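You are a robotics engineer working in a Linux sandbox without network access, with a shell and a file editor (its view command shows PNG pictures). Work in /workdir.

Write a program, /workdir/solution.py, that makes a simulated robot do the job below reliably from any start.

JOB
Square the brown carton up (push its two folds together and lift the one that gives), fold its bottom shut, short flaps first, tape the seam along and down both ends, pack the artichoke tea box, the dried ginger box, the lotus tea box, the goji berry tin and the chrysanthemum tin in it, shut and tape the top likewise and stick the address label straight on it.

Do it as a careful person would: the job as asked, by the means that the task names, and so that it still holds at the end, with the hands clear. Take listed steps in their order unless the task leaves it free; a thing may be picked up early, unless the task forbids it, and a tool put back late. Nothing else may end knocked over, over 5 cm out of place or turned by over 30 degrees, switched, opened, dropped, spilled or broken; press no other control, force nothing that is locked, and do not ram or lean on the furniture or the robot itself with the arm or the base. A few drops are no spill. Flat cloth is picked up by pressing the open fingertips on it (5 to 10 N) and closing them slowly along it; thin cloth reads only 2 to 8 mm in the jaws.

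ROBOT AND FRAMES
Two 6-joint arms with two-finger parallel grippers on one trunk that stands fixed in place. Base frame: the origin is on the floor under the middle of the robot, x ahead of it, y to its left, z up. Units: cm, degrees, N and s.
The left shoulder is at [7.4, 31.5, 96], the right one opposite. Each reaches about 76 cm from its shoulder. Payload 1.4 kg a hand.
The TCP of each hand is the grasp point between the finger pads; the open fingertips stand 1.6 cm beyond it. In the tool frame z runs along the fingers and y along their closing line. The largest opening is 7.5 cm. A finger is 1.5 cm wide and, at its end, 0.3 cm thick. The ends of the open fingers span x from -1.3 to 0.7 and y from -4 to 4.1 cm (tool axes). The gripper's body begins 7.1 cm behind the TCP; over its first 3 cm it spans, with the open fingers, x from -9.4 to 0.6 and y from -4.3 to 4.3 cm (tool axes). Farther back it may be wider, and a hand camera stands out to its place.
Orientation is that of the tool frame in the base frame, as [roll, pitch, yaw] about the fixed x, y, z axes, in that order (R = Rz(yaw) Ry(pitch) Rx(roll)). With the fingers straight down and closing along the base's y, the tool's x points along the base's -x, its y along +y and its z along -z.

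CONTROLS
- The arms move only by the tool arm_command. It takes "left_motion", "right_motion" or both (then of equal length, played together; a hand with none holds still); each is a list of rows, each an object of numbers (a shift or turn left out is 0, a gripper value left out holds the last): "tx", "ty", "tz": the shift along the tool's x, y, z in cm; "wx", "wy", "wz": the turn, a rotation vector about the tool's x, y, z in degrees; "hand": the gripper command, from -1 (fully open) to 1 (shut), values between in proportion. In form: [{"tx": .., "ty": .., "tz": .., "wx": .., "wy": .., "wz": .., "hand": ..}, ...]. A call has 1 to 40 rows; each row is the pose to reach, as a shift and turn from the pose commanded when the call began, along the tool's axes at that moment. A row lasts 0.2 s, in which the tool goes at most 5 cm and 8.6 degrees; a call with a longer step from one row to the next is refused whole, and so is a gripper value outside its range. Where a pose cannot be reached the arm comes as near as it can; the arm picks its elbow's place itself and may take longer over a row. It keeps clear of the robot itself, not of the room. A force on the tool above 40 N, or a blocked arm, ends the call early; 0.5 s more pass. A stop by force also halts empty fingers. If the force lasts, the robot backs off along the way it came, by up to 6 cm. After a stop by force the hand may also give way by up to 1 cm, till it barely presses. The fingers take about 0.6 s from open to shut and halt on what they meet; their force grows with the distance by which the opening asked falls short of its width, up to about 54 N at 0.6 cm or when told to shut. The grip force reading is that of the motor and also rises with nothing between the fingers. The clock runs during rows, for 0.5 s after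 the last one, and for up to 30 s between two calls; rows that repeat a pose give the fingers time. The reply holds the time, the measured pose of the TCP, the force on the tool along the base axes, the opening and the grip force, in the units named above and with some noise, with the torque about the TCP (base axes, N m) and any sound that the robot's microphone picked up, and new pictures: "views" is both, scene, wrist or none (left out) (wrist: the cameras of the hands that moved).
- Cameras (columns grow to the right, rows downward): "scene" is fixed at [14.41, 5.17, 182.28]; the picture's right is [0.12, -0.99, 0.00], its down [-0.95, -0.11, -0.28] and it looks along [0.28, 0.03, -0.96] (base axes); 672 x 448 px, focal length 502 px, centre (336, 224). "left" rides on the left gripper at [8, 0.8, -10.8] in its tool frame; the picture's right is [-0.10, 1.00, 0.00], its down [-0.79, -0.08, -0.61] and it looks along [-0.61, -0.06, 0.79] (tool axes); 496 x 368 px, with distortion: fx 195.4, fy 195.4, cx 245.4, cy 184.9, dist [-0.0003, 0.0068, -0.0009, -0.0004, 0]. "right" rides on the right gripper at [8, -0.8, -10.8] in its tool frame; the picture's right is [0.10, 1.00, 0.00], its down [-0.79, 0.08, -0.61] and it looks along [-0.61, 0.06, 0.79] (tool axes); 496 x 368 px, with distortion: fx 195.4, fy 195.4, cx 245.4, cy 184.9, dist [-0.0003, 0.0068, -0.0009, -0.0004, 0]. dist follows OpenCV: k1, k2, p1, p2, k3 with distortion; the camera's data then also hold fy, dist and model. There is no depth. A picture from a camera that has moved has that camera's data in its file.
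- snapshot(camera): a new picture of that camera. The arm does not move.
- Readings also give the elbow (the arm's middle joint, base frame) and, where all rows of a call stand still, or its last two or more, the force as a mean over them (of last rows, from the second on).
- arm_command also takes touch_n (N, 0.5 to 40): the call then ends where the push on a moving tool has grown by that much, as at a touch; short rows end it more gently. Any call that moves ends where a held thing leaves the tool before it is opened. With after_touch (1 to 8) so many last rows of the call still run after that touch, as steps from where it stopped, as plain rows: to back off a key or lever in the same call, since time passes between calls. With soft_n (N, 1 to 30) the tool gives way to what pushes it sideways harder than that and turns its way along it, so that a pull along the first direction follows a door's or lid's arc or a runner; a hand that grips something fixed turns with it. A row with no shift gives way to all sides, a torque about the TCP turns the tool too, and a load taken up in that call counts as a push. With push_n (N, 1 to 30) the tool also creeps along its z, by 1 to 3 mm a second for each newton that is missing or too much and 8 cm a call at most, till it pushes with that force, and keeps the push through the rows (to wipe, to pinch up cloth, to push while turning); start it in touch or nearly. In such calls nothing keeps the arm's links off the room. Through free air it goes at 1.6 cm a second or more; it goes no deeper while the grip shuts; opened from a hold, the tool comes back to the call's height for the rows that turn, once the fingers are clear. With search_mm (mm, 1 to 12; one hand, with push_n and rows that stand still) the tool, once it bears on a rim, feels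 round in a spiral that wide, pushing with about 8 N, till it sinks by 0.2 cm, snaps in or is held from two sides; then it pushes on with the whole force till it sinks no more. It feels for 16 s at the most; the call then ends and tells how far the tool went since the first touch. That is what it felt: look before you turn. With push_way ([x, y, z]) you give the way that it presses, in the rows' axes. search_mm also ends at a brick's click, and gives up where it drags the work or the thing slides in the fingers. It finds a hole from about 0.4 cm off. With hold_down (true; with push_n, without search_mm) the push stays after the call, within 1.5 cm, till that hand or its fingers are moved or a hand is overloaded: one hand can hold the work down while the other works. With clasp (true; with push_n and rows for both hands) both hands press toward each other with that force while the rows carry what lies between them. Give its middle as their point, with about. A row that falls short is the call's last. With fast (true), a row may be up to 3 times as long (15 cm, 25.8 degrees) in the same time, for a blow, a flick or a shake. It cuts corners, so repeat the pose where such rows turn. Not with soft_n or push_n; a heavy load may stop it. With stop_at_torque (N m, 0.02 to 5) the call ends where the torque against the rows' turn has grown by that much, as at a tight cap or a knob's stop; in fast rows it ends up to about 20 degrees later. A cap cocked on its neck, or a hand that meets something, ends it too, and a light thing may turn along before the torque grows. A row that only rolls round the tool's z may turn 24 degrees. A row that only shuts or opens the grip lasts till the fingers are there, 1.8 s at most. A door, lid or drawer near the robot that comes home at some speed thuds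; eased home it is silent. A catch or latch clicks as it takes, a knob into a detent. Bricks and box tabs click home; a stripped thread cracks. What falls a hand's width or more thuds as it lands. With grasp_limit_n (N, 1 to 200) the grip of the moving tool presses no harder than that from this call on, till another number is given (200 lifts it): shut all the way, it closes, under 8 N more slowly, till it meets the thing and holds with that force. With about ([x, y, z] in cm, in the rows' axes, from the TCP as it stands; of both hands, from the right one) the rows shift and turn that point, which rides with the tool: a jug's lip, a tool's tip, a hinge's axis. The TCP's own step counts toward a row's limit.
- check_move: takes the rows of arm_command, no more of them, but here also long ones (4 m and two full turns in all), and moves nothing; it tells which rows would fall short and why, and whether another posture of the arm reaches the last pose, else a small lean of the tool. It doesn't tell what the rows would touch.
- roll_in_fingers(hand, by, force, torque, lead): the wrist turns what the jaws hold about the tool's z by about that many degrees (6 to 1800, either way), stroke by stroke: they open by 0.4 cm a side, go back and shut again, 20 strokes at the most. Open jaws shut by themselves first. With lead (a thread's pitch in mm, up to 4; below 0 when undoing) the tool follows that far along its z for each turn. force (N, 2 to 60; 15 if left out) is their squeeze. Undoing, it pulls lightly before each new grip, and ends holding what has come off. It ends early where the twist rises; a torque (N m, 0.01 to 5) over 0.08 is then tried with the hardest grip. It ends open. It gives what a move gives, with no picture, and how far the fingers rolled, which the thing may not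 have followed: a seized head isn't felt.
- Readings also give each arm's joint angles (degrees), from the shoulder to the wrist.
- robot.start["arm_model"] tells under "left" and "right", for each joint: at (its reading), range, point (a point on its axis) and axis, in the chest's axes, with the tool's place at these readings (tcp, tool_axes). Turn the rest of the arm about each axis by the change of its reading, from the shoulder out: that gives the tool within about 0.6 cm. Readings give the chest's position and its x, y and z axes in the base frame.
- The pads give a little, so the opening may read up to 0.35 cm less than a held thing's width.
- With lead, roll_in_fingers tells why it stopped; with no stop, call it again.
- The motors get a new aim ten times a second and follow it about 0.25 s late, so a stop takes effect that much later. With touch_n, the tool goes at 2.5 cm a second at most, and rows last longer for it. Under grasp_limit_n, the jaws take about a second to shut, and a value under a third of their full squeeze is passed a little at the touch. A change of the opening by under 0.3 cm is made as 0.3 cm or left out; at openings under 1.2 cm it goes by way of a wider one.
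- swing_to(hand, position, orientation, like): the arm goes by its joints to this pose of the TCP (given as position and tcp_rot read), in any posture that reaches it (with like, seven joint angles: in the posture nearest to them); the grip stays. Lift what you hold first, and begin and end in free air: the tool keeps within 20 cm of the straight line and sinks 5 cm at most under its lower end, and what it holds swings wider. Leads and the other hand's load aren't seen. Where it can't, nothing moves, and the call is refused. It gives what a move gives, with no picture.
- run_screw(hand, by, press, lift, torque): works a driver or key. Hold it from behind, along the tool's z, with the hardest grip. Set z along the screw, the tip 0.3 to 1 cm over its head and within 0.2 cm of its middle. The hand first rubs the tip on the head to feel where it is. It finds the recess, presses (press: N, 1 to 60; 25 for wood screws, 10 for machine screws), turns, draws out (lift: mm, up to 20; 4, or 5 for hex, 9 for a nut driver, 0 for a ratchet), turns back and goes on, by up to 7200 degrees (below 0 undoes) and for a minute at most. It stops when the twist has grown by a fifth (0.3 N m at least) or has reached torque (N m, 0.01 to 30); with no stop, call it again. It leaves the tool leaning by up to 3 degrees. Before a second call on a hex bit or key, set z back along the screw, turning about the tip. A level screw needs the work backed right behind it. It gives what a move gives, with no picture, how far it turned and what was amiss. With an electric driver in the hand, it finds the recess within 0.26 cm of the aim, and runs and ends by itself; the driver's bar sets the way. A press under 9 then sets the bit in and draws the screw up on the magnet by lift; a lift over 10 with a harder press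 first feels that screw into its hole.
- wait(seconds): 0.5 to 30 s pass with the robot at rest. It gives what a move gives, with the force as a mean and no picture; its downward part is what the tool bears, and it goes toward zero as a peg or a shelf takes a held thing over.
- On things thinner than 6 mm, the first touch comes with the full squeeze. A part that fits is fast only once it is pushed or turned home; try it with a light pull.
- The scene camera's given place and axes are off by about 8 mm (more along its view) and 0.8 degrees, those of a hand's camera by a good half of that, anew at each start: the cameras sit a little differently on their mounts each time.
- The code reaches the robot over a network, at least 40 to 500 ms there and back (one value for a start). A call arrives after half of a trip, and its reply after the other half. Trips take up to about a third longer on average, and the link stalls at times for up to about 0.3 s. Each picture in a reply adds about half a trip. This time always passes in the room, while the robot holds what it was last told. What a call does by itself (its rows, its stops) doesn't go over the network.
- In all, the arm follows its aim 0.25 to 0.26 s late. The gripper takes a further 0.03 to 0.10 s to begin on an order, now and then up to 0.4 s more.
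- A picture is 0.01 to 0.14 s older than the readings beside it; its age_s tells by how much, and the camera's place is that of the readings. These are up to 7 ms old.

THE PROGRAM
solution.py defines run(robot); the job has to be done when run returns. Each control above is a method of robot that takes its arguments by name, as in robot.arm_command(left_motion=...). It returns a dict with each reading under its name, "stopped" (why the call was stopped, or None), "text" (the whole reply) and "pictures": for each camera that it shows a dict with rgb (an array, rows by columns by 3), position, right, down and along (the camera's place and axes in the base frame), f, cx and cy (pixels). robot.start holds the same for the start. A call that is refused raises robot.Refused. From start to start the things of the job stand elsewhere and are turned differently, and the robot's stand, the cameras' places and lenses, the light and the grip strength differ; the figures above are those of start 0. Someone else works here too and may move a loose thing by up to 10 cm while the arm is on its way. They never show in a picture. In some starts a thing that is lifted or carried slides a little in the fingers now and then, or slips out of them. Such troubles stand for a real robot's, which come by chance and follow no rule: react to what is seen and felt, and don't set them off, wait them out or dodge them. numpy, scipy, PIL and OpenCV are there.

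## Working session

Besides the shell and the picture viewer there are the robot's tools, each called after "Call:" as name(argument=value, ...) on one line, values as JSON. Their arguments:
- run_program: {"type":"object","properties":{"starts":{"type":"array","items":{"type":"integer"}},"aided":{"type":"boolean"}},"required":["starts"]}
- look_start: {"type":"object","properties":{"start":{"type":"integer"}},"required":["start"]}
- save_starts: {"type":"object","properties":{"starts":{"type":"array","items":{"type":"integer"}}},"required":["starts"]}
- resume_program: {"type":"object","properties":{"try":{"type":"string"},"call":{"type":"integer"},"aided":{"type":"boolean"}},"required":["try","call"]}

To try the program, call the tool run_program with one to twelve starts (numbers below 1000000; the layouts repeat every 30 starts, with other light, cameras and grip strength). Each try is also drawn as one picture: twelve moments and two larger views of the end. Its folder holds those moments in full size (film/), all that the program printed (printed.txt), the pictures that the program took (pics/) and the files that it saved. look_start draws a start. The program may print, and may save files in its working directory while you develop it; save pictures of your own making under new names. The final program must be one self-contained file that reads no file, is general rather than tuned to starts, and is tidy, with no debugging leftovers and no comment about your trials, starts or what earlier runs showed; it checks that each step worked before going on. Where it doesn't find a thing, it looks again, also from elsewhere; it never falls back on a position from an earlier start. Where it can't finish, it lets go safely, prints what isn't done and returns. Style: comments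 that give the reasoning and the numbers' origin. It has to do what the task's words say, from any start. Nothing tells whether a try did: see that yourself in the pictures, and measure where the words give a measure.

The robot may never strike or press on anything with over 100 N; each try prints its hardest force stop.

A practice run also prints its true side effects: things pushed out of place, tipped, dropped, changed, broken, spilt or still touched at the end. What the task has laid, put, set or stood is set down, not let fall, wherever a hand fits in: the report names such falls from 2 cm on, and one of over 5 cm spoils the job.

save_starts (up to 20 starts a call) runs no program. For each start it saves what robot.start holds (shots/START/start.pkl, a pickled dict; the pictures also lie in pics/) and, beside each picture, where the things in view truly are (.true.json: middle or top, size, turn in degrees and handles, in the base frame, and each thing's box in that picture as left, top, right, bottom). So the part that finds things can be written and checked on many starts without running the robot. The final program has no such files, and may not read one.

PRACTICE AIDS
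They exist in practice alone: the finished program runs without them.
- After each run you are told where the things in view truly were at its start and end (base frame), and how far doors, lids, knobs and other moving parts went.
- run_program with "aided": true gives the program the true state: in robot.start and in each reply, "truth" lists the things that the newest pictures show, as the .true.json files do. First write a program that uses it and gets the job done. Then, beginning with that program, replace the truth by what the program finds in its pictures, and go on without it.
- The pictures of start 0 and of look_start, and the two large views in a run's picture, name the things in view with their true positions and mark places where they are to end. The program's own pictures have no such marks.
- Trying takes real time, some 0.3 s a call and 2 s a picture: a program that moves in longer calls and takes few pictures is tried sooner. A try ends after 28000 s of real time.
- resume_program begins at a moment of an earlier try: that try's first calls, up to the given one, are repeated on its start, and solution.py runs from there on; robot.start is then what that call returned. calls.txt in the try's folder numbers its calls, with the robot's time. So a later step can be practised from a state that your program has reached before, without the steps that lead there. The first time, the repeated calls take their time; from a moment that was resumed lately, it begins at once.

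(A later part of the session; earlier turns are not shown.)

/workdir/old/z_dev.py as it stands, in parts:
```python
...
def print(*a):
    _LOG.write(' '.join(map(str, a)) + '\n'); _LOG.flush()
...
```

```bash
cd /workdir; cat src/e_truth.py src/f_poses.py src/z_dev.py
```

```text
# ---------------- development layer: logs, truth-based eyes, resume ----------------
import json, time, os, pickle, base64, zlib, builtins
np.set_printoptions(suppress=True, linewidth=200)
_LOG = open('log.txt', 'w'); _DAT = open('dat.jsonl', 'w')
DEV = dict(n=0, T={}, new={}, pic=0)
def note(*a):
    _LOG.write(' '.join(map(str, a)) + '\n'); _LOG.flush()
def f1(v): return '(' + ' '.join('%.1f' % x for x in v) + ')'
def take(r):
    DEV['new'] = {t['name'].replace('brown carton ', ''): t for t in r.get('truth', [])}; DEV['T'].update(DEV['new'])
def dump(**kw):
    _DAT.write(json.dumps(kw, default=lambda a: a.tolist()) + '\n'); _DAT.flush()
def trace(arms, control, r):
    DEV['n'] += 1; take(r)
    extra = [l[:260] for l in r['text'].split('\n') if l and not l.startswith(('left_', 'right_', 'chest', 'clock', 'left joints', 'right joints', 'stopped')) and 'stops so far' not in l]
    if control != 'snapshot' and (extra or r['stopped']): note('   >>', DEV['n'], (r['stopped'] or '')[:200], *extra)
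    dump(n=DEV['n'], control=control, r={k: v for k, v in r.items() if k not in ('pictures', 'text', 'arm_model')})
def flaps():
    return ' '.join('%s=%.0f' % (''.join(w[0] for w in n.split()), t['now']) for n, t in DEV['T'].items() if 'now' in t and (n == 'back wall' and abs(t['now'] - 90) > 2 or 'flap' in n and abs(t['now']) > 3 and abs(t['now'] - 90) > 1.5))
def show(job, tag, *more):
    a, o = job.arms, '%d %s' % (DEV['n'], tag)
    for h in SIDES:
        e = a.tip(h) - a.goal[h] @ TIP
        if a.goal[h].gap(REST[h])[0] > 1: o += ' |%s%s' % (h[0], f1(job.carton.place.R.T @ e)) + (' w%.2f' % a.width(h) if .1 < a.width(h) < 7.3 else '')
    c = DEV['T'].get('brown carton')
    if c: o += ' C%s y%.0f t%.0f' % (f1(c['centre']), wrap(c['yaw'] + 90, 180), c['tilt'])
    for m in more:
        if m in DEV['T']: t = DEV['T'][m]; o += ' %s y%.0f t%.0f' % (f1(job.carton.place.inv() @ vec(*t['centre'])), wrap(t['yaw'] - yaw_of(job.carton.place) - 90, 180), t['tilt'])
    note(o, flaps(), *more)
def fake(robot): return hasattr(type(robot), 'FAKE')


class TrueEyes:
    def __init__(s, robot, arms, world):
        s.robot, s.arms, s.world = robot, arms, world; take(robot.start)
    def snap(s, *cams, tag=''):
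        seen = {}
        for c in cams:
            r = s.robot.snapshot(camera=c); trace(s.arms, 'snapshot', r); seen.update(DEV['new'])
            w = s.world.carton
            dump(pic=c, n=DEV['n'], tag=tag, expect=w and dict(p=w.place.p, yaw=yaw_of(w.place), lying=w.lying, shear=w.shear, flaps=list(w.flaps.values())))
        return seen
    def film(s): s.snap('scene', tag='film')
    def true_gun(s):
        t = DEV['T']['red tape gun']; return Pose(t['centre'], turn(t['yaw'] * Z)) @ Pose([14.1, -4.9, 0])
    def survey(s):
        s.snap('scene', 'left', 'right', tag='survey'); T, w = DEV['T'], s.world
        if not all(k in T for k in ('red tape gun', 'address label', 'brown carton', *GOODS)):
            s.arms.travel(left=Pose([32, 34, 100], tool(0, 10)), right=Pose([32, -24, 104], tool(0, 25))); s.snap('scene', 'left', 'right', tag='survey')
        w.gun = s.true_gun(); w.corner = spot(*(np.round((w.gun.p[:2] - [34.4, 14.9]) / 5) * 5 + [30, 48]), 0)
        for name in GOODS: s.set_good(name)
        s.set_label(); w.carton = Carton(spot(42, -6, 0)); s.set_carton()
    def set_good(s, name):
        t = DEV['T'][name]; s.world.goods[name] = Pose(t['centre'], turn(t['yaw'] * Z))
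    def set_label(s):
        t = DEV['T']['address label']; s.world.label = Pose(t['centre'], turn(wrap(t['yaw'] + 90, 180) * Z))
    def good(s, name): s.snap('scene', 'left', tag=name); s.set_good(name)
    def label(s): s.snap('scene', 'right', tag='label'); s.set_label()
    def gun(s): s.snap('scene', 'left', tag='gun'); s.world.gun = s.true_gun()
    def carton(s):
        seen = s.snap('scene', 'left', 'right', tag='carton')
        if fake(s.robot): return
        if 'brown carton' not in seen: note('   carton STALE'); return
        s.set_carton()
    def set_carton(s):
        T, c = DEV['T'], s.world.carton; t = T['brown carton']; old = c.place
        second = c.flaps['lower', 'near'] > 45
        yaw = yaw_of(c.place) + wrap(t['yaw'] + 90 - yaw_of(c.place), 180); R = turn(yaw * Z)
        for n in ('left wall', 'right wall', 'back wall'):
            if n in DEV['new'] or n in T and n == 'back wall': c.shear = 180 - T[n]['now'] if n == 'back wall' else T[n]['now']; break
        if second: c.shear = 90
        if abs(t['tilt'] - (0 if c.lying else 90)) > 15: raise Trouble('carton tilt %s' % t['tilt'])
        p = vec(*t['centre']) + R @ (-7.5 * cos(c.shear) * Y + (0 if c.lying else (-1 if second else 1) * (7.5 * sin(c.shear) + .175)) * X)
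        c.place = spot(*p[:2], yaw)
        for wall, n in dict(left='left', right='right', near='back' if second else 'front', far='front' if second else 'back').items():
            k = '%s %s flap' % (n, 'top' if second else 'bottom')
            if k in T: c.flaps['upper', wall] = T[k]['now']
        note('%d  see' % DEV['n'], f1([*c.place.p[:2], yaw]), 'moved', f1([*(old.inv() @ c.place.p)[:2], yaw - yaw_of(old)]), 'z%.1f t%.0f' % (t['centre'][2], t['tilt']), flaps())


# ---------------------------------------------------------------- how the hands stand for each piece of work
# Each pose is given in the axes of what is worked on. The leans are those that keep the joints
# off their ends and the hand's body and camera off the flaps.

def tips(point, R, force=(0, 0, 0), at=None):
    return tip_at(vec(*point), R).pushing(force, at)


def dragging(floor, side, up=0):
    """A fingertip on the flat carton, near each end of its upper layer. Far out the hand has to
    point ahead; near the robot its camera would then meet the base plate."""
    pitch = np.interp(floor.p[0], [35, 45], [0, 15])
    if side == 'left':
        return floor @ tips((2.5, 7, 0.85 + up), tool(0, pitch, -15))
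    return floor @ tips((2.5, -19, 1.2 + up), tool(20, pitch, 15))


LEFT_FOLD, RIGHT_FOLD = vec(0, 11.26, 0.15), vec(0, -26.8, 0.4)  # fingertips against the flat carton's folds
SPACER = 1.45  # with this opening and the outer finger on the table, the inner one meets the right fold halfway up


def at_left_fold(point, push=0, down=0):
    return tips(point, tool(0, 8, -21), (0, -push, -down))


def at_right_fold(point, shear=FLAT, push=0, down=0):
    """The right fold swings about the far end of its wall."""
    return tips(point + WIDE * vec(0, cos(FLAT) - cos(shear), sin(shear) - sin(FLAT)), tool(0, 12, 24), (0, push, -down))


def lifting(tilt, flap, along=4.5, hand=None, reach=0):
    """The right hand on the flap of the lying carton's upper wall, seen from the edge that the
    carton stands up about. The flap points at the robot (0) or up (90)."""
    hand = flap if hand is None else hand
    point = turn(tilt * Y) @ vec(-reach, 0, WIDE + 1.5 * CARD) + along * vec(-cos(flap), 0, sin(flap))
    return tips(point, frame(vec(cos(hand), 0, -sin(hand)) * cos(30) + Y * sin(30), -vec(sin(hand), 0, cos(hand))))


def folding_short(side, angle, force=0, off=0):
    """A shut hand pushing a short flap (rim axes). Deeper in, it pushes nearer the hinge."""
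    lean = 21 - angle / 11
    R = turn(-lean * X) @ tool(0, 33) if side == 'left' else turn(lean * X) @ tool(90, 20)
    along = max(4.6, 5.8 - 0.65 * (angle / 90) ** 2)
    return tips(on_flap(side, angle, along, 0.5 + off), R, -force * flap_normal(side, angle))


def holding_short(up=0, force=0):
    """The open left hand leans so that one fingertip presses the right flap down and the flank
    of the other the left flap. That spans 9.8 cm, and the gap between the flaps is 7.2."""
    R = turn(-25 * X) @ tool(0, 32)
    return Pose(vec(3.2, -5, up - 0.4) - R @ vec(0, -4.05, 1.6), R).pushing(-force * Z)


def rolling_near(angle, back=0, force=(0, 0, 0)):
    """The right hand pinches the near flap from its end and turns with it, so nothing shoves the carton."""
    R = turn(angle * Y) @ tool(90, 52)
    return tips(on_flap('near', angle, 5.7 + back) - (8.9 + back / 2) * Y, R, force)


def hooking_far(angle, force=0, off=0):
    """The left hand draws the far flap over: with the flat of its fingers on the flap's edge
    until the two lie in line, then with the fingertips on its face."""
    pitch = 38
    R, lever = tool(0, pitch), min(angle, pitch)
    if angle < pitch:
        normal = flap_normal('far', pitch)
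        point = on_flap('far', angle, FLAP) + 2.2 * R[:, 2] + 0.9 * normal
    else:
        normal = flap_normal('far', angle)
        point = on_flap('far', angle, FLAP - 2.2, 0.9 - 0.4 * sin(angle - lever))
    return tips(point + off * normal, R, -force * normal)


BEYOND_FAR = tips((WIDE / 2 + 3, 0, FLAP + 1.8), tool(0, 48))
BOTH = 3.2  # the opening with which one hand holds both long flaps


def holding_long(angle=90, force=0, up=0):
    """The right hand brings the near flap down with one finger; the other lands on the far flap."""
    point = on_flap('near', angle, 5.2 + 0.7 * (angle / 90) ** 2, 0.2) + vec(BOTH / 2 + 0.15, -8, up)
    return tips(point, tool(90, 55), -force * flap_normal('near', (angle + 90) / 2))


def bracing(y=-8, up=0, force=0):
    """The shut right hand steadies the carton from beside the seam."""
    return tips((6, y, 0.35 + up), tool(147 + (y + 8) * -2, 58), -force * Z)


GUN_GRIP = Pose([-18.5, 3.1, -1], frame([sin(10), 0, -cos(10)], -Y))  # the left hand in the gun's axes


def gun_over(y, z, lean):
    """The gun with its roller over the seam (rim axes); it lays tape toward +y, and the handle leans that way."""
    along = -Z * cos(lean) - Y * sin(lean)
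    return Pose([0, y, z], np.column_stack([along, np.cross(-X, along), -X]))


TOP, END = CARD / 2 + ROLLER_R, LONG / 2 + CARD + ROLLER_R  # the roller's middle on the top and on an end wall
TAIL = 5.3  # tape down each end, as on the instruction board
# The roller's way as (y, z, lean, push along y, push down). It rounds both corners a little
# wide, since a roller caught on a corner shoves the carton.
TAPE_RIGHT = [(-END, 1.3 - TAIL, -8, 4, 0), (-END, -0.8, -8, 4, 0), (-END, TOP + 0.9, -5, 0, 0)]
TAPE_TOP = [(-LONG / 2 + 0.3, TOP + 0.7, 0, 0, 0), (-LONG / 2 + 0.6, TOP, 0, 0, 5), (-5, TOP, 10, 1, 5), (2, TOP, 12, 1, 5),
            (LONG / 2 - 0.5, TOP, 30, 1, 5), (END + 0.9, TOP, 40, 0, 0)]
TAPE_LEFT = [(END + 0.9, -1, 48, 0, 0), (END, -1.2, 48, -4, 0), (END, -TAIL, 52, -4, 1)]


def clasping(side, force=0, off=0):
    """An open hand flat against an end wall, seen from the point midway between the hands."""
    sign, swing = (1, 15) if side == 'left' else (-1, 45)
    back = vec(-cos(swing), 0, sin(swing))
    R = frame(-sign * Y * cos(60) - back * sin(60), np.cross(back, Y))
    return tips(sign * (LONG / 2 + CARD + 0.5 + off) * Y, R, -sign * force * Y)


CLASP_BACK, CLASP_UP = 9, 12.5  # the clasp lies this far from the far wall and over the table


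def laying_down(start, end):
    """The point between the hands while they lift the standing carton, tip it and let it down on its far wall."""
    first = start @ Pose([WIDE / 2 + CARD - CLASP_BACK, 0, CLASP_UP])
    foot = end @ Pose(-(HIGH / 2 + FLAP) * X)
    arc = [foot @ Pose(turn(tilt * Y) @ vec(-CLASP_BACK, 0, CLASP_UP), turn(hands * Y)) for tilt, hands in ((55, 55), (67, 58), (79, 61), (90, 62))]
    high = arc[0] + 1.8 * Z
    middle = first.toward(high, 0.5)
    return [first, first + 1.5 * Z, middle + (high.p[2] - middle.p[2]) * Z, high] + arc


FLOOR = 1.5 * CARD - HIGH  # of the upright carton, below its rim
# Places in the carton as (x, y, pitch), in two rows. The hand is 20 cm long in a 22 cm opening,
# so it reaches the ends pitched, with its camera toward the middle.
SLOTS = {'box': [(3.5, 6, 35), (3.5, -6, 35), (-3.5, 6.4, 35)], 'tin': [(-3.5, -7.2, 37), (-3.5, -1, 0)]}
GRIP_UP = 0.8  # the TCP over the middle of a thing


OVER_FLAPS = HIGH + FLAP + 1


def packing(slot, up=0):
    """The hand comes down in the middle. Below, it leans so that its outer finger runs along the wall."""
    x, y, pitch = slot
    share = np.interp(up, [5, 11], [1, 0])
    lean = share * 8 * np.sign(x) + np.interp(up, [11, OVER_FLAPS], [0, 14])
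    return Pose([share * x, y, FLOOR + BOX[2] / 2 + GRIP_UP + 0.3 + up], turn(-lean * Y) @ tool(90 * np.sign(y), pitch))


def pack_state(job):
    def P(p): return p and [p.p.tolist(), p.R.tolist()]
    a, w, c = job.arms, job.world, job.carton
    return dict(n=DEV['n'], T=DEV['T'], aim={s: P(a.aim[s]) for s in SIDES}, goal={s: P(a.goal[s]) for s in SIDES}, push={s: a.goal[s].push for s in SIDES},
                corner=P(w.corner), gun=P(w.gun), label=P(w.label), goods={k: P(v) for k, v in w.goods.items()}, home=P(job.gun_home),
                carton=c and [P(c.place), c.lying, c.shear, list(c.flaps.values())], eyes=getattr(job.eyes, 'state', lambda: None)(),
                model={k: DEV['start'][k] for k in ('arm_model', 'chest position')})
def unpack_state(job, d):
    def P(p): return p and Pose(p[0], np.array(p[1]))
    a, w = job.arms, job.world; DEV.update(n=d['n'], T=d['T'])
    for s in SIDES:
        a.aim[s], a.goal[s] = P(d['aim'][s]), P(d['goal'][s])
        if d['push'][s]: a.goal[s] = a.goal[s].pushing(*map(np.array, d['push'][s]))
    w.corner, w.gun, w.label, job.gun_home = P(d['corner']), P(d['gun']), P(d['label']), P(d['home']); w.goods = {k: P(v) for k, v in d['goods'].items()}
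    if d['carton']: w.carton = Carton(P(d['carton'][0]), *d['carton'][1:3]); w.carton.flaps = dict(zip(w.carton.flaps, d['carton'][3]))
    if d.get('eyes'): job.eyes.restore(d['eyes'])
class Resumed:
    def __init__(s, robot, model): s._r = robot; s.start = dict(robot.start, **model)
    def __getattr__(s, k): return getattr(s._r, k)
def run(robot):
    R = [r for r in globals().get('RESUME', []) if abs(r['clock'] - robot.start['clock']) < 8 and norm(vec(*r['right']) - robot.start['right_position']) < 1.5] if robot.start['clock'] > 1 else []
    R = R and min(R, key=lambda r: abs(r['clock'] - robot.start['clock']) + norm(vec(*r['right']) - robot.start['right_position']))
    if R: robot = Resumed(robot, R['state']['model'])
    DEV['start'] = robot.start; job = Job(robot)
    if R: unpack_state(job, R['state'])
    if fake(robot): robot.job = job
    t0 = time.process_time()
    try:
        for k, (name, step) in enumerate(job.steps()):
            if R and k < R['step']: continue
            if k >= globals().get('STOP', 99): break
            r = job.arms.reply
            dump(step=k, name=name, clock=r['clock'], right=r['right_position'], state=pack_state(job))
            note('== %d %s: call %d, clock %.0f, cpu %.1f' % (k, name, DEV['n'], r['clock'], time.process_time() - t0)); step()
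        note('== end: call %d, clock %.0f, cpu %.1f' % (DEV['n'], job.arms.reply['clock'], time.process_time() - t0))
    except Trouble as e:
        note('TROUBLE', e); job.eyes.film()
        if fake(robot): raise
    except Exception:
        import traceback; note(traceback.format_exc()[-1200:])
        if fake(robot): raise
```

```bash
cd /workdir; cat src/g_job.py
```

```text
# ---------------------------------------------------------------- the job

REST = dict(left=Pose([27, 36, 102], tool(-35, 25)), right=Pose([27, -36, 102], tool(35, 25)))


class Job:
    def __init__(self, robot):
        self.world = World()
        self.arms = Arms(robot, self.world.obstacles)
        self.eyes = Eyes(robot, self.arms, self.world)
        self.gun_home, self.gun_grip = None, GUN_GRIP

    @property
    def carton(self):
        return self.world.carton

    def steps(self):
        return [('finding the things', self.survey),
                ('squaring the carton', self.square),
                ('standing it bottom up', self.stand_bottom_up),
                ('folding the bottom shut', self.fold_shut),
                ('taping the bottom', self.tape),
                ('laying it on its side', self.lay_down),
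                ('standing it upright', self.stand_upright),
                ('packing', self.pack),
                ('folding the top shut', self.fold_shut),
                ('taping the top', self.tape)]

    def survey(self):
        self.arms.travel(opening=dict(left=0, right=0), **REST)
        self.eyes.survey()

    # ------------------------------------------------------------ where to work

    def ease(self, hands, shapes=(), hold=()):
        """How comfortable each of some plans is, in cm: the least gap between the room and the hands'
        poses, the carton's shapes or (on the table) the points in hold. hands: (side, balls, poses of each plan)."""
        blocks = self.world.room()
        eases = [self.arms.ease(side, [p for plan in plans for p in plan], blocks, balls).reshape(len(plans), -1).min(1)
                 for side, balls, plans in hands]
        if len(shapes):
            eases += [block.gap(np.array(shapes)) for block in blocks]
        if len(hold):
            eases.append(self.world.from_edge(np.array(hold)).min(1))
        return np.min(eases, axis=0)

    def best_place(self, ease, guess, spread=(3, 3, 5), pull=0.03):
        """A random search, ever finer, for a place that is comfortable (3 cm is plenty) and near the guess."""
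        guess = best = vec(*guess.p[:2], yaw_of(guess))
        for scale, count in ((2, 100), (1, 40), (0.6, 30), (0.35, 30), (0.2, 20)):
            tries = np.vstack([best, best + self.arms.dice.normal(0, scale, (count, 3)) * spread])
            eases = np.minimum(ease([spot(*t) for t in tries]), 3)
            pick = np.argmax(eases - pull * np.linalg.norm((tries - guess) * [1, 1, 0.4], axis=1))
            best = tries[pick]
        note('place', f1(best), 'ease %.1f' % eases[pick])  #D
        return spot(*best), eases[pick]

    def ease_at(self, places, hands, shape, hold=()):
        """The same for work whose poses, shape and footing are given in the axes of its place."""
        return self.ease([(side, balls, [[place @ p for p in poses] for place in places]) for side, balls, poses in hands],
                         [np.c_[place @ shape[:, :3], shape[:, 3]] for place in places],
                         [place @ np.array(hold) for place in places] if len(hold) else ())

    # ------------------------------------------------------------ squaring

    def ease_to_square(self, floors):
        hands = [('left', hand_balls(0), [at_left_fold(LEFT_FOLD + Y)]),
                 ('right', hand_balls(SPACER), [at_right_fold(RIGHT_FOLD - Y), at_right_fold(RIGHT_FOLD, 45), at_right_fold(RIGHT_FOLD, 90)])]
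        shape = Carton(Pose(-WIDE / 2 * Y)).points()
        return self.ease_at(floors, hands, shape, [LEFT_FOLD - 2 * X, RIGHT_FOLD - 2 * X])

    def ease_to_overbend(self, floors):
        edge = Pose((HIGH / 2 + FLAP) * X)
        hands = [('left', hand_balls(0), [at_left_fold(LEFT_FOLD + Y)]),
                 ('right', hand_balls(SPACER), [at_right_fold(RIGHT_FOLD, shear) for shear in (90, 135)]),
                 ('right', hand_balls(5), [edge @ lifting(0, 0, along, 30, HIGH + FLAP) for along in (4.3, 10.5)])]
        shape = np.vstack([Carton(Pose(-WIDE / 2 * cos(shear) * Y), shear=shear).points() for shear in (90, 135)])
        return self.ease_at(floors, hands, shape, [LEFT_FOLD - 4 * X, -LEFT_FOLD - 4 * X])

    def square(self):
        for force in (17, 22, 27):
            if self.carton.shear < 30:
                self.drag_into_place()
                self.push_folds(force)
            if abs(self.carton.shear - 90) < 12:
                return
        raise Trouble('the carton does not stay square')

    def drag_into_place(self):
        """The hands need room beside both folds."""
        arms = self.arms
        goal, best = self.best_place(self.ease_to_square, self.carton.floor.toward(spot(41, -1, 0), 0.5))
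        for _ in range(4):
            floor = self.carton.floor
            if self.ease_to_square([floor])[0] > min(0.6 * best, best - 0.3, 1.5):
                return
            arms.travel(opening=dict(left=0, right=0), **{s: dragging(floor, s, 7) for s in SIDES})
            self.eyes.carton()
            floor = self.carton.floor
            way = self.drag_way(floor, goal)
            arms.move(**{s: [dragging(floor, s, 2), dragging(floor, s, -0.6)] for s in SIDES}, speed=10)
            pressed = {s: [dragging(floor, s).pushing(-4.5 * Z)] for s in SIDES}
            for place in way:
                for s in SIDES:
                    pose = dragging(place, s)
                    slide = pose.p - pressed[s][-1].p
                    pressed[s].append(pose.pushing(2.4 * slide / max(norm(slide), 0.3) - 4.5 * Z))
            arms.move(**pressed, speed=8, spin=15)
            arms.move(**{s: [Pose(arms.pose(s).p, arms.goal[s].R) + up * Z for up in (0, 7)] for s in SIDES})
            self.carton.place = goal @ Pose(-WIDE / 2 * Y)
            self.eyes.carton()

    def drag_way(self, start, goal):
        """Straight, or round a corner if the flat carton would brush something."""
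        shape, ways = Carton(Pose(-WIDE / 2 * Y)).points(), []
        for along_x, along_y, turned in ((0.5, 0.5, 0.5), (1, 0, 0), (1, 0, 1), (0, 1, 0), (0, 1, 1), (0, 0, 1)):
            via = Pose(start.p + (goal.p - start.p) * [along_x, along_y, 0], start.toward(goal, turned).R)
            ways.append([start.toward(via, 0.5), via, via.toward(goal, 0.5), goal])
        eases = [min(self.ease_at(way, [], shape).min(), 1.5) for way in ways]
        return ways[int(np.argmax(eases))]

    def push_folds(self, force):
        """Push the folds together and lift the right one; then bend the walls past square, as they spring back."""
        arms, floor = self.arms, self.carton.floor

        def both(floor, left, right, shear, push, down=0):
            return dict(left=floor @ at_left_fold(left, push, 2), right=floor @ at_right_fold(right, shear, push, down))

        def tip(side):
            return floor.inv() @ arms.tip(side)

        def back_off():
            arms.move(left=[floor @ at_left_fold(left + Y + up * Z) for up in (0.5, 7)],
                      right=[floor @ at_right_fold(right - Y + up * Z) for up in (0.5, 7)], speed=10)
            self.eyes.carton()

        left, right = LEFT_FOLD + Y, RIGHT_FOLD - Y
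        arms.travel(opening=dict(left=0, right=SPACER), left=floor @ at_left_fold(left + 6 * Z), right=floor @ at_right_fold(right + 6 * Z))
        self.eyes.carton()
        floor = self.carton.floor
        arms.move(left=[floor @ at_left_fold(left + up * Z) for up in (2, -0.9)],
                  right=[floor @ at_right_fold(right + up * Z) for up in (2, -0.9)], speed=7)
        left, right = vec(*LEFT_FOLD[:2], tip('left')[2]), vec(*RIGHT_FOLD[:2], tip('right')[2])
        show(self, 'landed', f1(left), f1(right))  #D
        if left[2] > LEFT_FOLD[2] + 0.5 or right[2] > RIGHT_FOLD[2] + 0.7:
            return back_off()
        arms.move(**both(floor, left, right, FLAT, 3, 2), speed=5)
        arms.move(**both(floor, left, right, FLAT, 6), speed=5)
        left, right = tip('left'), tip('right')
        show(self, 'touch', f1(left), f1(right))  #D
        span = norm(left - right)
        for shear, push in ((10, 10), (11, force), (20, 0.7 * force), (35, 8)):
            arms.move(**both(floor, left, right, shear, push, push * sin(shear) / 2.5), speed=6, rest=2 if shear < 20 else 0)
            show(self, 'th%d' % shear, 'span %.2f' % (span - norm(tip('left') - tip('right'))))  #D
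            if span - norm(tip('left') - tip('right')) > 3:  # a finger has slipped over its fold
                break
        if not 0.9 < span - norm(tip('left') - tip('right')) < 3:  # the folds come 1.7 cm nearer if it has opened this far
            arms.move(**both(floor, left, right, FLAT, 2), speed=8)
            return back_off()
        rising = [both(floor, left, right, shear, push, down) for shear, push, down in ((55, 5.6, 3.6), (75, 4.8, 4.2), (90, 4.5, 4.6))]
        arms.move(**{s: [poses[s] for poses in rising] for s in SIDES}, speed=8)
        floor, _ = self.best_place(self.ease_to_overbend, floor)
        arms.move(left=floor @ at_left_fold(left, 5.5, 1), right=floor @ at_right_fold(right, 90, 3.5, 4.6), speed=6, spin=10)
        show(self, 'shift')  #D

        def leaning(shear, onward, inward):
            return floor @ at_right_fold(right, shear, onward * sin(shear) + inward * cos(shear), inward * sin(shear) - onward * cos(shear))

        # From here the right hand's own weight on the wall keeps the carton from sliding.
        arms.move(left=floor @ at_left_fold(left, 2, 1), right=leaning(100, 2.5, 7), speed=6)
        arms.move(left=[floor @ at_left_fold(left + [0, 1, 1]), floor @ at_left_fold(left + [0, 4, 9])], speed=12)
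        self.world.carton = Carton(floor @ Pose(-WIDE / 2 * cos(100) * Y), shear=100)
        arms.travel(left=REST['left'])
        arms.move(right=[leaning(shear, 2.5, inward) for shear, inward in ((112, 5), (125, 4), (135, 3.5))], speed=8)
        show(self, 'over')  #D
        arms.wait(8)  # the creases give a little more with time
        arms.move(right=[floor @ at_right_fold(right, shear, 0, down) for shear, down in ((125, 3), (112, 2), (100, 1.5), (90, 1))]
                  + [floor @ at_right_fold(right + [0, -4, 4], 90)], speed=8)
        self.world.carton = Carton(floor, shear=90)
        self.eyes.carton()

    # ------------------------------------------------------------ turning the carton

    def ease_to_work(self, places, upright):
        """For all that is done to the standing carton."""
        carton = Carton(Pose(), lying=False, shear=90)
        carton.flaps['lower', 'near'] = 90 * upright
        rim, shut, gun = carton.rim, hand_balls(0), np.vstack([hand_balls(2.2), self.gun_balls()])
        edge = rim.inv() @ Pose(-(WIDE / 2 + CARD) * X)
        stood = [edge @ lifting(90, 87, along, reach=rim.p[2]) + 1.5 * X for along in (4.5, 9.5)]
        hands = [('left', shut, [folding_short('left', 0, off=2), BEYOND_FAR, hooking_far(0, off=1.5), holding_short(9.5)]),
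                 ('right', shut, [folding_short('right', 0, off=2), rolling_near(0, 4), rolling_near(76), holding_long(), bracing(up=3), bracing(0, 3)] + stood),
                 ('left', gun, [gun_over(y, z, lean) @ GUN_GRIP for y, z, lean, _, _ in (TAPE_RIGHT[0], TAPE_TOP[0], TAPE_TOP[-1], TAPE_LEFT[-1])])]
        if upright:
            hands.append(('left', shut, [packing(slot, up) for slot in SLOTS['box'] + SLOTS['tin'] for up in (0, 5, OVER_FLAPS)]))
        else:
            hands += [(s, hand_balls(6.5), [rim.inv() @ laying_down(Pose(), Pose())[0] @ clasping(s, off=2)]) for s in SIDES]
        gun, self.world.gun = self.world.gun, None  # it is in the hand when the hand is over its place
        with_gun = self.ease_at(places, [(s, b, [rim @ p for p in poses]) for s, b, poses in hands[2:3]], carton.points())
        self.world.gun = gun
        corners = [(-8.5, -4, 0), (0, -12, 0), (8.5, -12, 0)]  # the nearest corner may stand over the table's edge
        return np.minimum(with_gun, self.ease_at(places, [(s, b, [rim @ p for p in poses]) for s, b, poses in hands[:2] + hands[3:]],
                                                 carton.points(), corners))

    def gun_balls(self):
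        return np.c_[self.gun_grip.inv() @ GUN_BALLS[:, :3], GUN_BALLS[:, 3]]

    def stand_bottom_up(self):
        self.stand_up(False)

    def stand_upright(self):
        self.stand_up(True)

    def stand_up(self, upright):
        """Lift the lying carton by its upper flap till it hangs, and set it down on its far end."""
        arms = self.arms
        place, _ = self.best_place(lambda places: self.ease_to_work(places, upright), spot(42, 1, -45), (2, 2, 3))
        beyond = HIGH / 2 + (CARD / 2 if upright else FLAP)
        reach = beyond + HIGH / 2
        arms.travel(opening=dict(right=5), left=REST['left'], right=self.carton.place @ Pose(beyond * X) @ lifting(0, 0, 10.5, 30, reach) + 2 * Z)
        self.eyes.carton()
        start, end = self.carton.place @ Pose(beyond * X), place @ Pose(-(WIDE / 2 + CARD - 1.2) * X)
        arms.move(right=start @ lifting(0, 0, 4.3, 30, reach), speed=8)
        arms.move(right=start @ lifting(0, 15, 4.3, 30, reach), opening=dict(right=2), speed=8)
        arms.move(right=start @ lifting(0, 30, reach=reach), opening=dict(right=0), rest=3)
        show(self, 'pinch')  #D
        if not 0.1 < arms.width('right') < 0.8:
            raise Trouble('the flap is not between the fingers')
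        over = math.degrees(math.atan2(reach, WIDE + 1.5 * CARD))  # at this tilt the hand is right over the edge
        arms.move(right=[start.toward(end @ Pose(-2 * X), share) @ lifting(over * share, 30 + 57 * share, reach=reach) for share in (0.33, 0.66, 1)]
                  + [end @ lifting(over + 9, 87, reach=reach) + 3 * Z], speed=10, rest=3)
        show(self, 'hang')  #D
        arms.move(right=[(end @ lifting(tilt, 87, reach=reach)).pushing(-1.5 * Z) for tilt in np.linspace(over + 15, 90, 4)], speed=8)
        show(self, 'down')  #D
        arms.move(right=end @ lifting(90, 87, reach=reach), opening=dict(right=2.5), rest=3)
        arms.move(right=end @ lifting(90, 87, 9.5, reach=reach), speed=10)
        self.carton.place, self.carton.lying = place, False
        self.eyes.carton()

    def ease_to_lay(self, start, ends):
        edge, reach = Pose((HIGH + CARD) / 2 * X), HIGH + CARD / 2
        ways = [laying_down(start, end) for end in ends]
        hands = [(s, hand_balls(6.5), [[point @ clasping(s) for point in way] + [way[-1] @ clasping(s, off=2)] for way in ways]) for s in SIDES]
        lying = self.carton.copy(place=Pose())
        lying.turn_over()
        lift = [('right', hand_balls(5), [edge @ lifting(0, 0, along, 30, reach) for along in (4.3, 10.5)])]
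        feet = [(-HIGH / 2 - FLAP, y, 0) for y in (-8, 8)]
        return np.minimum(self.ease(hands), self.ease_at(ends, lift, lying.points(), feet))

    def lay_down(self):
        """Clasp the ends, lift, tip it away and let it down. The hands cannot turn all the way
        with it, so for the last third it stands on its edge and turns between them."""
        arms, start = self.arms, self.carton.place
        end, _ = self.best_place(lambda ends: self.ease_to_lay(start, ends), spot(start.p[0] + 7, start.p[1] - 6, -15))
        arms.travel(opening=dict(left=6.5, right=6.5), **{s: laying_down(start, end)[0] @ clasping(s, off=2.5) for s in SIDES})
        self.eyes.carton()
        way = laying_down(self.carton.place, end)
        arms.move(**{s: [way[0] @ clasping(s, off=0.5), way[0] @ clasping(s, 2), way[0] @ clasping(s, 9)] for s in SIDES}, speed=4, rest=2)
        show(self, 'clasp')  #D
        for k in range(1, len(way)):  #D
            arms.move(**{s: way[k] @ clasping(s, 9) for s in SIDES}, speed=7, spin=25); show(self, 'lay%d' % k)  #D
        if 0:  #D
            arms.move(**{s: [point @ clasping(s, 9) for point in way[1:]] for s in SIDES}, speed=7, spin=25)
        arms.move(**{s: [way[-1] @ clasping(s), way[-1] @ clasping(s, off=2.5)] for s in SIDES}, speed=5)
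        self.carton.turn_over()
        self.carton.place = end
        self.eyes.carton()

    # ------------------------------------------------------------ folding

    def fold_shut(self):
        self.fold_short_flaps()
        self.fold_long_flaps()

    def fold_short_flaps(self):
        """Both at once, so that the pushes cancel, and well past flat: they spring back by two fifths."""
        arms = self.arms
        arms.travel(opening=dict(left=0, right=0), **{s: self.carton.rim @ folding_short(s, 0, off=3) for s in SIDES})
        self.eyes.carton()
        rim = self.carton.rim
        arms.move(**{s: [rim @ folding_short(s, 0, off=off) for off in (1.2, -0.2)] for s in SIDES}, speed=5)
        force = dict.fromkeys(SIDES, 4.0)
        for angles in ((12, 35), (60, 85), (105, 126), (126,)):
            arms.move(**{s: [rim @ folding_short(s, angle, force[s]) for angle in angles] for s in SIDES}, speed=7)
            for s in SIDES:  # about 1 N more for each cm that a hand lags
                lag = (arms.tip(s) - arms.goal[s] @ TIP) @ rim.R @ flap_normal(s, angles[-1])
                force[s] = float(np.clip(force[s] + lag, 2, 10))
            show(self, 'short%d' % angles[-1], f1(force.values()))  #D
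        arms.move(**{s: [rim @ folding_short(s, 100, force[s] / 2), rim @ folding_short(s, 70), rim @ folding_short(s, 60, off=2),
                         rim @ folding_short(s, 60, off=2) + 6 * Z] for s in SIDES}, speed=10)
        self.carton.set_flaps(75, 'left', 'right')
        self.eyes.carton()

    def fold_long_flaps(self):
        """A long flap jams on short flaps that stand up, so the left hand holds those down until the near
        flap covers them. Ends with the right hand holding both long flaps shut."""
        arms, rim = self.arms, self.carton.rim
        arms.travel(opening=dict(left=7.5, right=4), left=rim @ holding_short(10), right=rim @ rolling_near(0, 5))
        self.eyes.carton()
        rim = self.carton.rim
        arms.move(left=[rim @ holding_short(4), rim @ holding_short(0, 2.5)], right=[rim @ rolling_near(0, 4), rim @ rolling_near(0)], speed=7)
        show(self, 'holder')  #D
        if not 0.1 < arms.grip('right', 0) < 0.8:
            raise Trouble('the near flap is not between the fingers')
        show(self, 'pinched')  #D
        arms.move(right=[rim @ rolling_near(angle, force=-3 * Z) for angle in (10, 20, 30, 40)], speed=6, spin=20)
        show(self, 'roll40'); self.eyes.film()  #D
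        arms.move(left=[rim @ holding_short(2), rim @ holding_short(9.5)], speed=12)
        arms.move(left=[rim @ BEYOND_FAR, rim @ hooking_far(0, off=1.5), rim @ hooking_far(0)],
                  right=rim @ rolling_near(46, force=-3 * Z), speed=10)
        show(self, 'hook'); self.eyes.film()  #D

        def pull(force, *angles):
            """The right hand takes the sideways part of the pull. Gives how far the left one lags."""
            arms.move(left=[rim @ hooking_far(far, force) for far, _ in angles],
                      right=[rim @ rolling_near(near, force=0.6 * force * cos(max(far, 38)) * X - 2 * Z) for far, near in angles], speed=6, spin=15)
            show(self, 'far%d' % angles[-1][0], '%.1f' % force)  #D
            return (arms.tip('left') - arms.goal['left'] @ TIP) @ rim.R @ flap_normal('far', angles[-1][0])

        # The far flap passes the right fingers while the near one is low, and the short flaps while it is high.
        force = float(np.clip(6.5 + pull(5.5, (12, 46), (25, 46)), 5, 8))
        for extra in (0, 1, 2):
            if pull(force + extra, (38, 45), (55, 43), (62, 57), (70, 52)) < 1.2:
                break
            self.eyes.snap('scene', 'left', 'right', tag='jam')  #D
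        else:
            raise Trouble('the far flap jams')
        force = float(np.clip(force + 2.5 + pull(force + 1, (80, 52), (90, 52)), 8, 11))
        arms.move(left=rim @ hooking_far(90, force), right=[rim @ rolling_near(angle, force=-2 * Z) for angle in (60, 68, 76)], speed=6, spin=20)
        show(self, 'roll76'); self.eyes.film()  #D
        arms.move(right=[rim @ rolling_near(angle) for angle in (64, 52, 42)], speed=8, spin=30)
        arms.grip('right', 2)
        arms.move(right=[rim @ rolling_near(42, 4.5), rim @ holding_long(40, up=4)], opening=dict(right=BOTH), speed=10)
        show(self, 'above'); self.eyes.film()  #D
        arms.move(right=[rim @ holding_long(angle, force) for angle, force in ((40, 0), (55, 3), (70, 6), (85, 8), (90, 9))], speed=6)
        show(self, 'near90')  #D
        arms.move(left=[rim @ hooking_far(90), rim @ hooking_far(90, off=8)], right=rim @ holding_long(90, 11), speed=8)
        self.carton.set_flaps(90, *OUT)
        self.eyes.carton()

    # ------------------------------------------------------------ taping

    def take_gun(self):
        arms, world = self.arms, self.world
        arms.travel(opening=dict(left=5), left=world.gun @ GUN_GRIP + 9 * Z)
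        self.eyes.gun()
        gun = world.gun
        self.gun_home = self.gun_home or gun
        arms.move(left=[gun @ GUN_GRIP + 4 * Z, gun @ GUN_GRIP], speed=8)
        if not 1.8 < arms.grip('left', 0, grasp_limit_n=200) < 2.8:
            raise Trouble('the tape gun is not between the fingers')
        world.gun, self.gun_grip = None, GUN_GRIP
        arms.load['left'], arms.held['left'] = (GUN_WEIGHT * Z, GUN_GRIP.inv() @ GUN_BALANCE), self.gun_balls()
        arms.move(left=gun @ GUN_GRIP + 9 * Z, speed=10)

    def put_gun_back(self):
        arms, home = self.arms, self.gun_home @ self.gun_grip
        arms.travel(left=home + 8 * Z)
        arms.move(left=[home + 2.5 * Z, home], speed=7)
        arms.load['left'], arms.held['left'] = None, np.zeros((0, 4))
        arms.move(left=home, speed=4)
        arms.grip('left', 5)
        self.world.gun = self.gun_home
        arms.move(left=home + 9 * Z, speed=12)

    def tape(self):
        """A short piece holds the flaps, so that the right hand can get out of the way of the whole strip."""
        arms, rim = self.arms, self.carton.rim
        self.take_gun()
        roller, sag = self.gun_grip.inv().p, 0.8  # the gun hangs lower than the joints tell

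        def gun(y, z, lean, onward=0, down=0):
            return rim @ (gun_over(y, z + sag, lean) @ self.gun_grip).pushing((0, onward, -down), roller)

        def roller_at():
            return rim.inv() @ (arms.pose('left') @ roller)

        arms.travel(left=gun(0.5, TOP + 4, 12))
        self.eyes.carton()
        rim = self.carton.rim
        arms.move(left=[gun(0.5, TOP + 1.5, 12), gun(0.5, TOP - 0.3, 12), gun(0.5, TOP, 12, 0, 5)], speed=4, rest=2)
        show(self, 'tack', f1(roller_at()))  #D
        sag = float(np.clip(roller_at()[2] - TOP, -0.5, 2))
        arms.move(left=[gun(7.5, TOP, 15, 1, 5), gun(8, TOP + 1, 15)], speed=4)
        arms.move(left=gun(8, TOP + 13, 20), speed=8)  # the tape tears on the blade once 12 cm hang free
        arms.move(right=[rim @ holding_long(90), rim @ holding_long(90, up=5)], speed=5)
        show(self, 'tacked'); self.eyes.film()  #D
        arms.move(right=[rim @ bracing(up=3), rim @ bracing(up=1)], opening=dict(right=0))
        arms.move(right=[rim @ bracing(up=-0.3), rim @ bracing(force=10)], speed=5)
        y, z, lean, _, _ = TAPE_RIGHT[0]
        arms.move(left=[gun(0, TOP + 4, 12), gun(y - 1.5, TOP + 2, lean), gun(y - 1.7, z, lean)], speed=12)
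        show(self, 'before', f1(roller_at())); self.eyes.film()  #D
        arms.move(left=[gun(y, z, lean), gun(*TAPE_RIGHT[0])], speed=3, rest=2)
        show(self, 'wall', f1(roller_at()))  #D
        shift = float(np.clip(roller_at()[1] - y, -1, 1))
        for part in (TAPE_RIGHT[1:], TAPE_TOP[:2], TAPE_TOP[2:4], TAPE_TOP[4:], TAPE_LEFT[:2], TAPE_LEFT[2:]):
            arms.move(left=[gun(y + shift, z, lean, onward, down) for y, z, lean, onward, down in part], speed=4, spin=25)
            show(self, 'tape', f1(roller_at())); self.eyes.film()  #D
            if part == TAPE_TOP[2:4]:
                arms.move(right=[rim @ bracing(), rim @ bracing(up=1.5), rim @ bracing(0, 1.5), rim @ bracing(0, -0.3), rim @ bracing(0, force=10)], speed=8)
        y, z, lean, _, _ = TAPE_LEFT[-1]
        self.eyes.snap('left', 'right', tag='tail')  #D
        arms.move(left=[gun(y + shift + 2.5, z, lean), gun(y + 3, z + 6, 40), gun(y + 2, z + 14, 25)], speed=8)
        show(self, 'torn', f1(roller_at()))  #D
        arms.move(right=[rim @ bracing(0), rim @ bracing(0, 4)], speed=8)
        self.put_gun_back()
        self.eyes.carton()

    # ------------------------------------------------------------ packing

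    def pack(self):
        slots = {kind: list(places) for kind, places in SLOTS.items()}
        self.arms.travel(right=REST['right'])
        while self.world.goods:
            shoulder = self.arms.chain['left'].points[0]
            name = min(self.world.goods, key=lambda name: norm(self.world.goods[name].p - shoulder))
            self.put_in(name, slots['box' if GOODS[name] is BOX else 'tin'].pop(0))

    def grasp_for(self, name, pitch):
        """Across a box or a tin, from the easiest side. Out of reach, the hand leans toward it."""
        pose, size = self.world.goods[name], GOODS[name]
        ways = [(yaw, lean) for yaw in ((0, 180) if size is BOX else range(0, 360, 15)) for lean in range(-30, 31, 5)]
        grasps = [Pose(GRIP_UP * Z, turn(yaw * Z) @ turn(lean * X) @ tool(0, pitch)) for yaw, lean in ways]
        poses = [pose @ grasp + up * Z for grasp in grasps for up in (0, 7)]
        eases = self.arms.ease('left', poses, self.world.room(without=[pose]), hand_balls(size[1] + 1.6)).reshape(-1, 2).min(1)
        pick = int(np.argmax(np.minimum(eases, 1) - 0.02 * np.abs(ways)[:, 1]))
        note('grasp', name, ways[pick], 'ease %.1f' % eases[pick])  #D
        return grasps[pick]

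    def put_in(self, name, slot):
        arms, world, width = self.arms, self.world, GOODS[name][1]
        grasp = self.grasp_for(name, slot[2])
        arms.travel(opening=dict(left=7.2), left=world.goods[name] @ grasp + 7 * Z)
        self.eyes.good(name)
        grasp = world.goods[name] @ grasp
        arms.move(left=[grasp + 3.5 * Z, grasp], speed=7, rest=1)
        if abs(arms.grip('left', 0, grasp_limit_n=12) - width) > 0.7:
            raise Trouble('the %s is not between the fingers' % name)
        show(self, 'grip', name)  #D
        del world.goods[name]
        middle = vec(0, 0, 0) - tool(0, slot[2]).T @ (GRIP_UP * Z)
        along = tool(0, slot[2]).T @ X * (GOODS[name][0] - width) / 2
        arms.held['left'] = beads(middle - along, middle + along, 2.9, 2)
        arms.move(left=grasp + 7 * Z, speed=10)
        arms.travel(left=self.carton.rim @ packing(slot, OVER_FLAPS))
        self.eyes.carton()
        rim = self.carton.rim
        arms.move(left=[rim @ packing(slot, up) for up in (OVER_FLAPS - 1, 11, 5)], speed=10)
        show(self, 'in', name); self.eyes.film()  #D
        arms.move(left=rim @ packing(slot, -0.4), speed=5, rest=1)
        show(self, 'set', name)  #D
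        arms.grip('left', width + 0.7, grasp_limit_n=200)
        arms.held['left'] = np.zeros((0, 4))
        arms.move(left=[rim @ packing(slot, up) for up in (5, 11, OVER_FLAPS)], speed=12)
        show(self, 'out', name); self.eyes.film()  #D
```

```bash
cd /workdir; cat lg.sh; ./lg.sh 026_start2 "== 3" "holder"; ./lg.sh 026_start17 "== 3" "holder"; ./lg.sh 026_start0 "== 3" "holder"; ./lg.sh 026_start21 "== 3" "holder"; ./lg.sh 026_start29 "== 3" "holder"; ./lg.sh 026_start18 "== 3" "holder"; cat tmp/crop.py; cat tmp/res.py
```

```text
#!/bin/bash
# lg.sh run from-regex to-regex [width]
sed -n "/$2/,/${3:-ZZZZ}/p" runs/$1/log.txt | grep -v 'moved (-\?0.[0-2] -\?0.[0-2] -\?0.[0-9])' | sed 's/ hand out of reach, approached as far as the arm can: row [0-9]*//; s/ C([^)]*)//; s/ t90//; s/ z86.6//; s/\([ (-]\)0\./\1./g; s/-\.0/0/g; s/ w\(1\.[01]\|\.27\|3.16\|2.18\)[0-9]*//g' | cut -c1-${4:-170}
== 3 folding the bottom shut: call 50, clock 78, cpu 1.7
56 short35 |l(0 1.2 .4) |r(-.1 -.2 -.2) y-42 bbf=-6 bw=92 lbf=14 rbf=32 (5.2 4.1)
57 short85 |l(-.5 1.9 .4) |r(-.1 -1.8 -.7) y-40 bbf=-6 lbf=7 (5.8 3.5)
58 short126 |l(.7 1.6 4.0) |r(0 -.8 -.1) y-40 bbf=-6 lbf=6 rbf=115 (8.1 3.0)
59 short126 |l(.7 2.1 4.0) |r(.1 -.6 -.2) y-40 bbf=-6 lbf=4 rbf=115 (10.0 2.4)
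63  see (40.8 .1 -38.0) moved (.3 -4.1 6.0) bbf=-6 rbf=62
67  see (36.3 -5.9 -41.0) moved (.1 -7.5 -3.0) bbf=-6 rbf=62
68 holder |l(2.0 .7 5.8) |r(-.1 0 .3) w3.99 y-46 bbf=-6 rbf=62
== 3 folding the bottom shut: call 93, clock 117, cpu 2.7
99 short35 |l(.2 1.2 .3) |r(.0 -1.5 -1.3) y-39 t91 rbf=21 bbf=-5 lbf=16 (5.1 4.5)
100 short85 |l(.8 4.5 .9) |r(-.5 -5.0 -1.1) y-39 rbf=23 bbf=-5 lbf=14 (6.4 3.8)
101 short126 |l(.9 3.9 4.0) |r(-.4 -3.6 1.9) y-39 rbf=22 bbf=-5 ltf=6 lbf=18 (7.3 3.2)
102 short126 |l(.9 4.2 4.0) |r(-.3 -3.3 1.9) y-39 rbf=21 bbf=-5 ltf=8 lbf=19 (8.1 2.8)
106  see (41.0 1.5 -34.0) moved (0 .3 6.0) z94.4 t88 rbf=15 bbf=-5 bw=98 lbf=13
110  see (34.2 -9.0 -31.0) moved (.2 -12.5 3.0) rbf=8 bbf=-8 bw=110 lbf=7
111 holder |l(1.1 -.2 3.1) |r(-.1 -.1 .2) w4.00 y-34 rbf=8 bbf=-8 bw=104 lbf=14
== 3 folding the bottom shut: call 50, clock 68, cpu 1.8
56 short35 |l(-.2 .6 0) |r(.0 -.5 -.4) y-39 rbf=30 bbf=-5 lbf=24 (4.5 4.2)
57 short85 |l(-.1 .1 -.3) |r(.1 -.3 .2) y-39 rbf=81 bbf=-5 lbf=86 (4.2 4.4)
58 short126 |l(-.2 .0 .1) |r(.0 -.1 .1) y-39 rbf=129 bbf=-5 lbf=123 (4.3 4.4)
59 short126 |l(-.2 .0 .1) |r(.0 -.2 .1) y-39 rbf=130 bbf=-5 lbf=123 (4.3 4.4)
63  see (43.0 3.1 -39.0) moved (-.1 -.1 1.0) rbf=69 bbf=-5 lbf=66
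68 holder |l(.0 -.1 1.5) |r(.0 .1 .0) w4.00 y-38 rbf=80 bbf=-5
== 3 folding the bottom shut: call 70, clock 88, cpu 2.7
76 short35 |l(-.2 .5 .1) |r(-.1 -.8 -.5) y-40 lbf=26 bbf=-7 rbf=28 (4.5 4.3)
77 short85 |l(-.1 -.1 -.2) |r(-.1 -.5 .1) y-40 lbf=86 bbf=-7 rbf=81 (4.2 4.5)
78 short126 |l(-.2 -.1 .0) |r(-.1 -.2 .2) y-40 lbf=122 bbf=-7 rbf=129 (4.3 4.6)
79 short126 |l(-.2 -.1 .0) |r(0 -.3 -.1) y-40 lbf=123 bbf=-7 rbf=133 (4.4 4.3)
88 holder |l(.1 -.1 1.6) |r(0 -.1 .2) w4.00 y-40 bbf=-7 rbf=79
== 3 folding the bottom shut: call 50, clock 69, cpu 1.8
56 short35 |l(-.3 .4 .1) |r(.0 -.1 0) y-37 rbf=32 lbf=29 (4.4 4.1)
57 short85 |l(-.3 .1 -.3) |r(.0 .2 .4) y-37 rbf=77 (4.1 4.5)
58 short126 |l(-.4 .1 .0) |r(.0 -.3 .0) y-37 rbf=125 lbf=126 (4.1 4.3)
59 short126 |l(-.4 .2 .0) |r(-.1 -.3 -.2) y-37 rbf=127 lbf=127 (4.0 4.0)
63  see (42.5 3.2 -37.0) moved (-.1 -.1 1.0) rbf=68 lbf=68
68 holder |l(0 .1 1.4) |r(0 0 .2) w4.00 y-37 rbf=82 lbf=93
== 3 folding the bottom shut: call 50, clock 78, cpu 1.9
56 short35 |l(-.2 .5 0) |r(-.1 -.6 -.3) y-38 rbf=29 bbf=-5 lbf=29 (4.4 4.3)
57 short85 |l(-.2 .1 -.5) |r(0 -.4 .1) y-38 rbf=83 bbf=-5 lbf=86 (4.0 4.4)
58 short126 |l(-.2 -.1 -.1) |r(0 -.2 .1) y-38 rbf=130 bbf=-5 lbf=118 (3.9 4.4)
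59 short126 |l(-.2 0 -.2) |r(.0 -.3 .0) y-38 rbf=130 bbf=-5 lbf=119 (3.8 4.2)
63  see (44.7 2.9 -38.0) moved (0 .0 1.0) rbf=70 bbf=-5 lbf=64
68 holder |l(0 -.1 1.1) |r(0 -.1 .3) w4.00 y-39 rbf=81 bbf=-5 lbf=86
import cv2,numpy as np,sys,glob,os
# crop.py run cols scale x0 y0 w h [filter]
run,cols,sc=sys.argv[1],int(sys.argv[2]),float(sys.argv[3]); x0,y0,w,h=map(int,sys.argv[4:8]); flt=sys.argv[8] if len(sys.argv)>8 else 'scene'
fs=sorted(glob.glob('/workdir/runs/%s/pics/*%s*.png'%(run,flt))); sl=sys.argv[9] if len(sys.argv)>9 else ':'; fs=eval('fs[%s]'%sl) if ':' in sl else [fs[i] for i in eval('[%s]'%sl)]
ims=[]
for f in fs:
    im=cv2.imread(f); im=im if 'scene' in f else im[::-1,::-1]
    im=cv2.resize(im[y0:y0+h,x0:x0+w],None,fx=sc,fy=sc,interpolation=cv2.INTER_CUBIC if sc>1 else cv2.INTER_AREA); cv2.putText(im,os.path.basename(f)[:5],(2,11),0,.4,(0,255,255)); ims.append(im)
ims+=[ims[0]*0]*(-len(ims)%cols)
cv2.imwrite('/workdir/tmp/a.png',np.vstack([np.hstack(ims[i:i+cols]) for i in range(0,len(ims),cols)]))
"""res.py RUN:STEP ... -> tmp/r.py with the states; prints the calls to resume from"""
import sys,json
R=[]
for a in sys.argv[1:]:
    run,step=a.split(':'); d=[d for d in map(json.loads,open('/workdir/runs/%s/dat.jsonl'%run)) if d.get('step')==int(step)][-1]
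    R.append(d); print(run,d['name'],'call',d['state']['n'])
open('/workdir/tmp/r.py','w').write('\nRESUME = json.loads(%r)\n'%json.dumps(R))
```

```bash
cd /workdir; ls runs | tail -16; ls runs/026_start17/pics | grep png | sed -n '60,110p' | tr '\n' ' '; python3 - <<'E'
import json
for run,a,b in (('026_start2',51,63),('026_start17',94,106),('026_start0',51,63)):
    print(run)
    for d in map(json.loads,open('/workdir/runs/%s/dat.jsonl'%run)):
        if 'r' in d and a<=d['n']<=b:
            r=d['r']; T={t['name'].replace('brown carton ',''):t for t in r.get('truth',[])}
            print(d['n'],d['control'][:4],'%.0f'%r['clock'],r['left_wrist_force'],r['right_wrist_force'],' '.join('%s=%s'%(''.join(w[0] for w in n.split()),t['now']) for n,t in T.items() if 'now' in t and ('bottom' in n or 'wall' in n)))
E
for s in 2 17; do ./lg.sh 025_start$s "== 3" "holder"; done
```

```text
022_start179
023_start179
024_start179
025_start0
025_start17
025_start18
025_start21
025_start29
025_start7
026_start0
026_start17
026_start18
026_start2
026_start21
026_start29
026_start7
139_scene.png 143_scene.png 146_scene.png 147_left.png 148_right.png 151_scene.png 152_left.png 158_scene.png 159_left.png 160_right.png 166_scene.png 170_scene.png 173_scene.png 175_scene.png 177_scene.png 180_scene.png 182_scene.png 184_scene.png 185_left.png 186_right.png 196_scene.png 197_left.png 198_right.png 199_scene.png 026_start2
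51 arm_ 82 [-8.8, 0.0, -3.3] [3.0, 2.2, 2.3] lbf=-0.0 rbf=0.0 lw=87.6 rw=87.6 fbf=0.4 bbf=-5.5 bw=92.4Traceback (most recent call last):
  File "<stdin>", line 7, in <module>
KeyError: 'clock'
sed: can't read runs/025_start2/log.txt: No such file or directory
```

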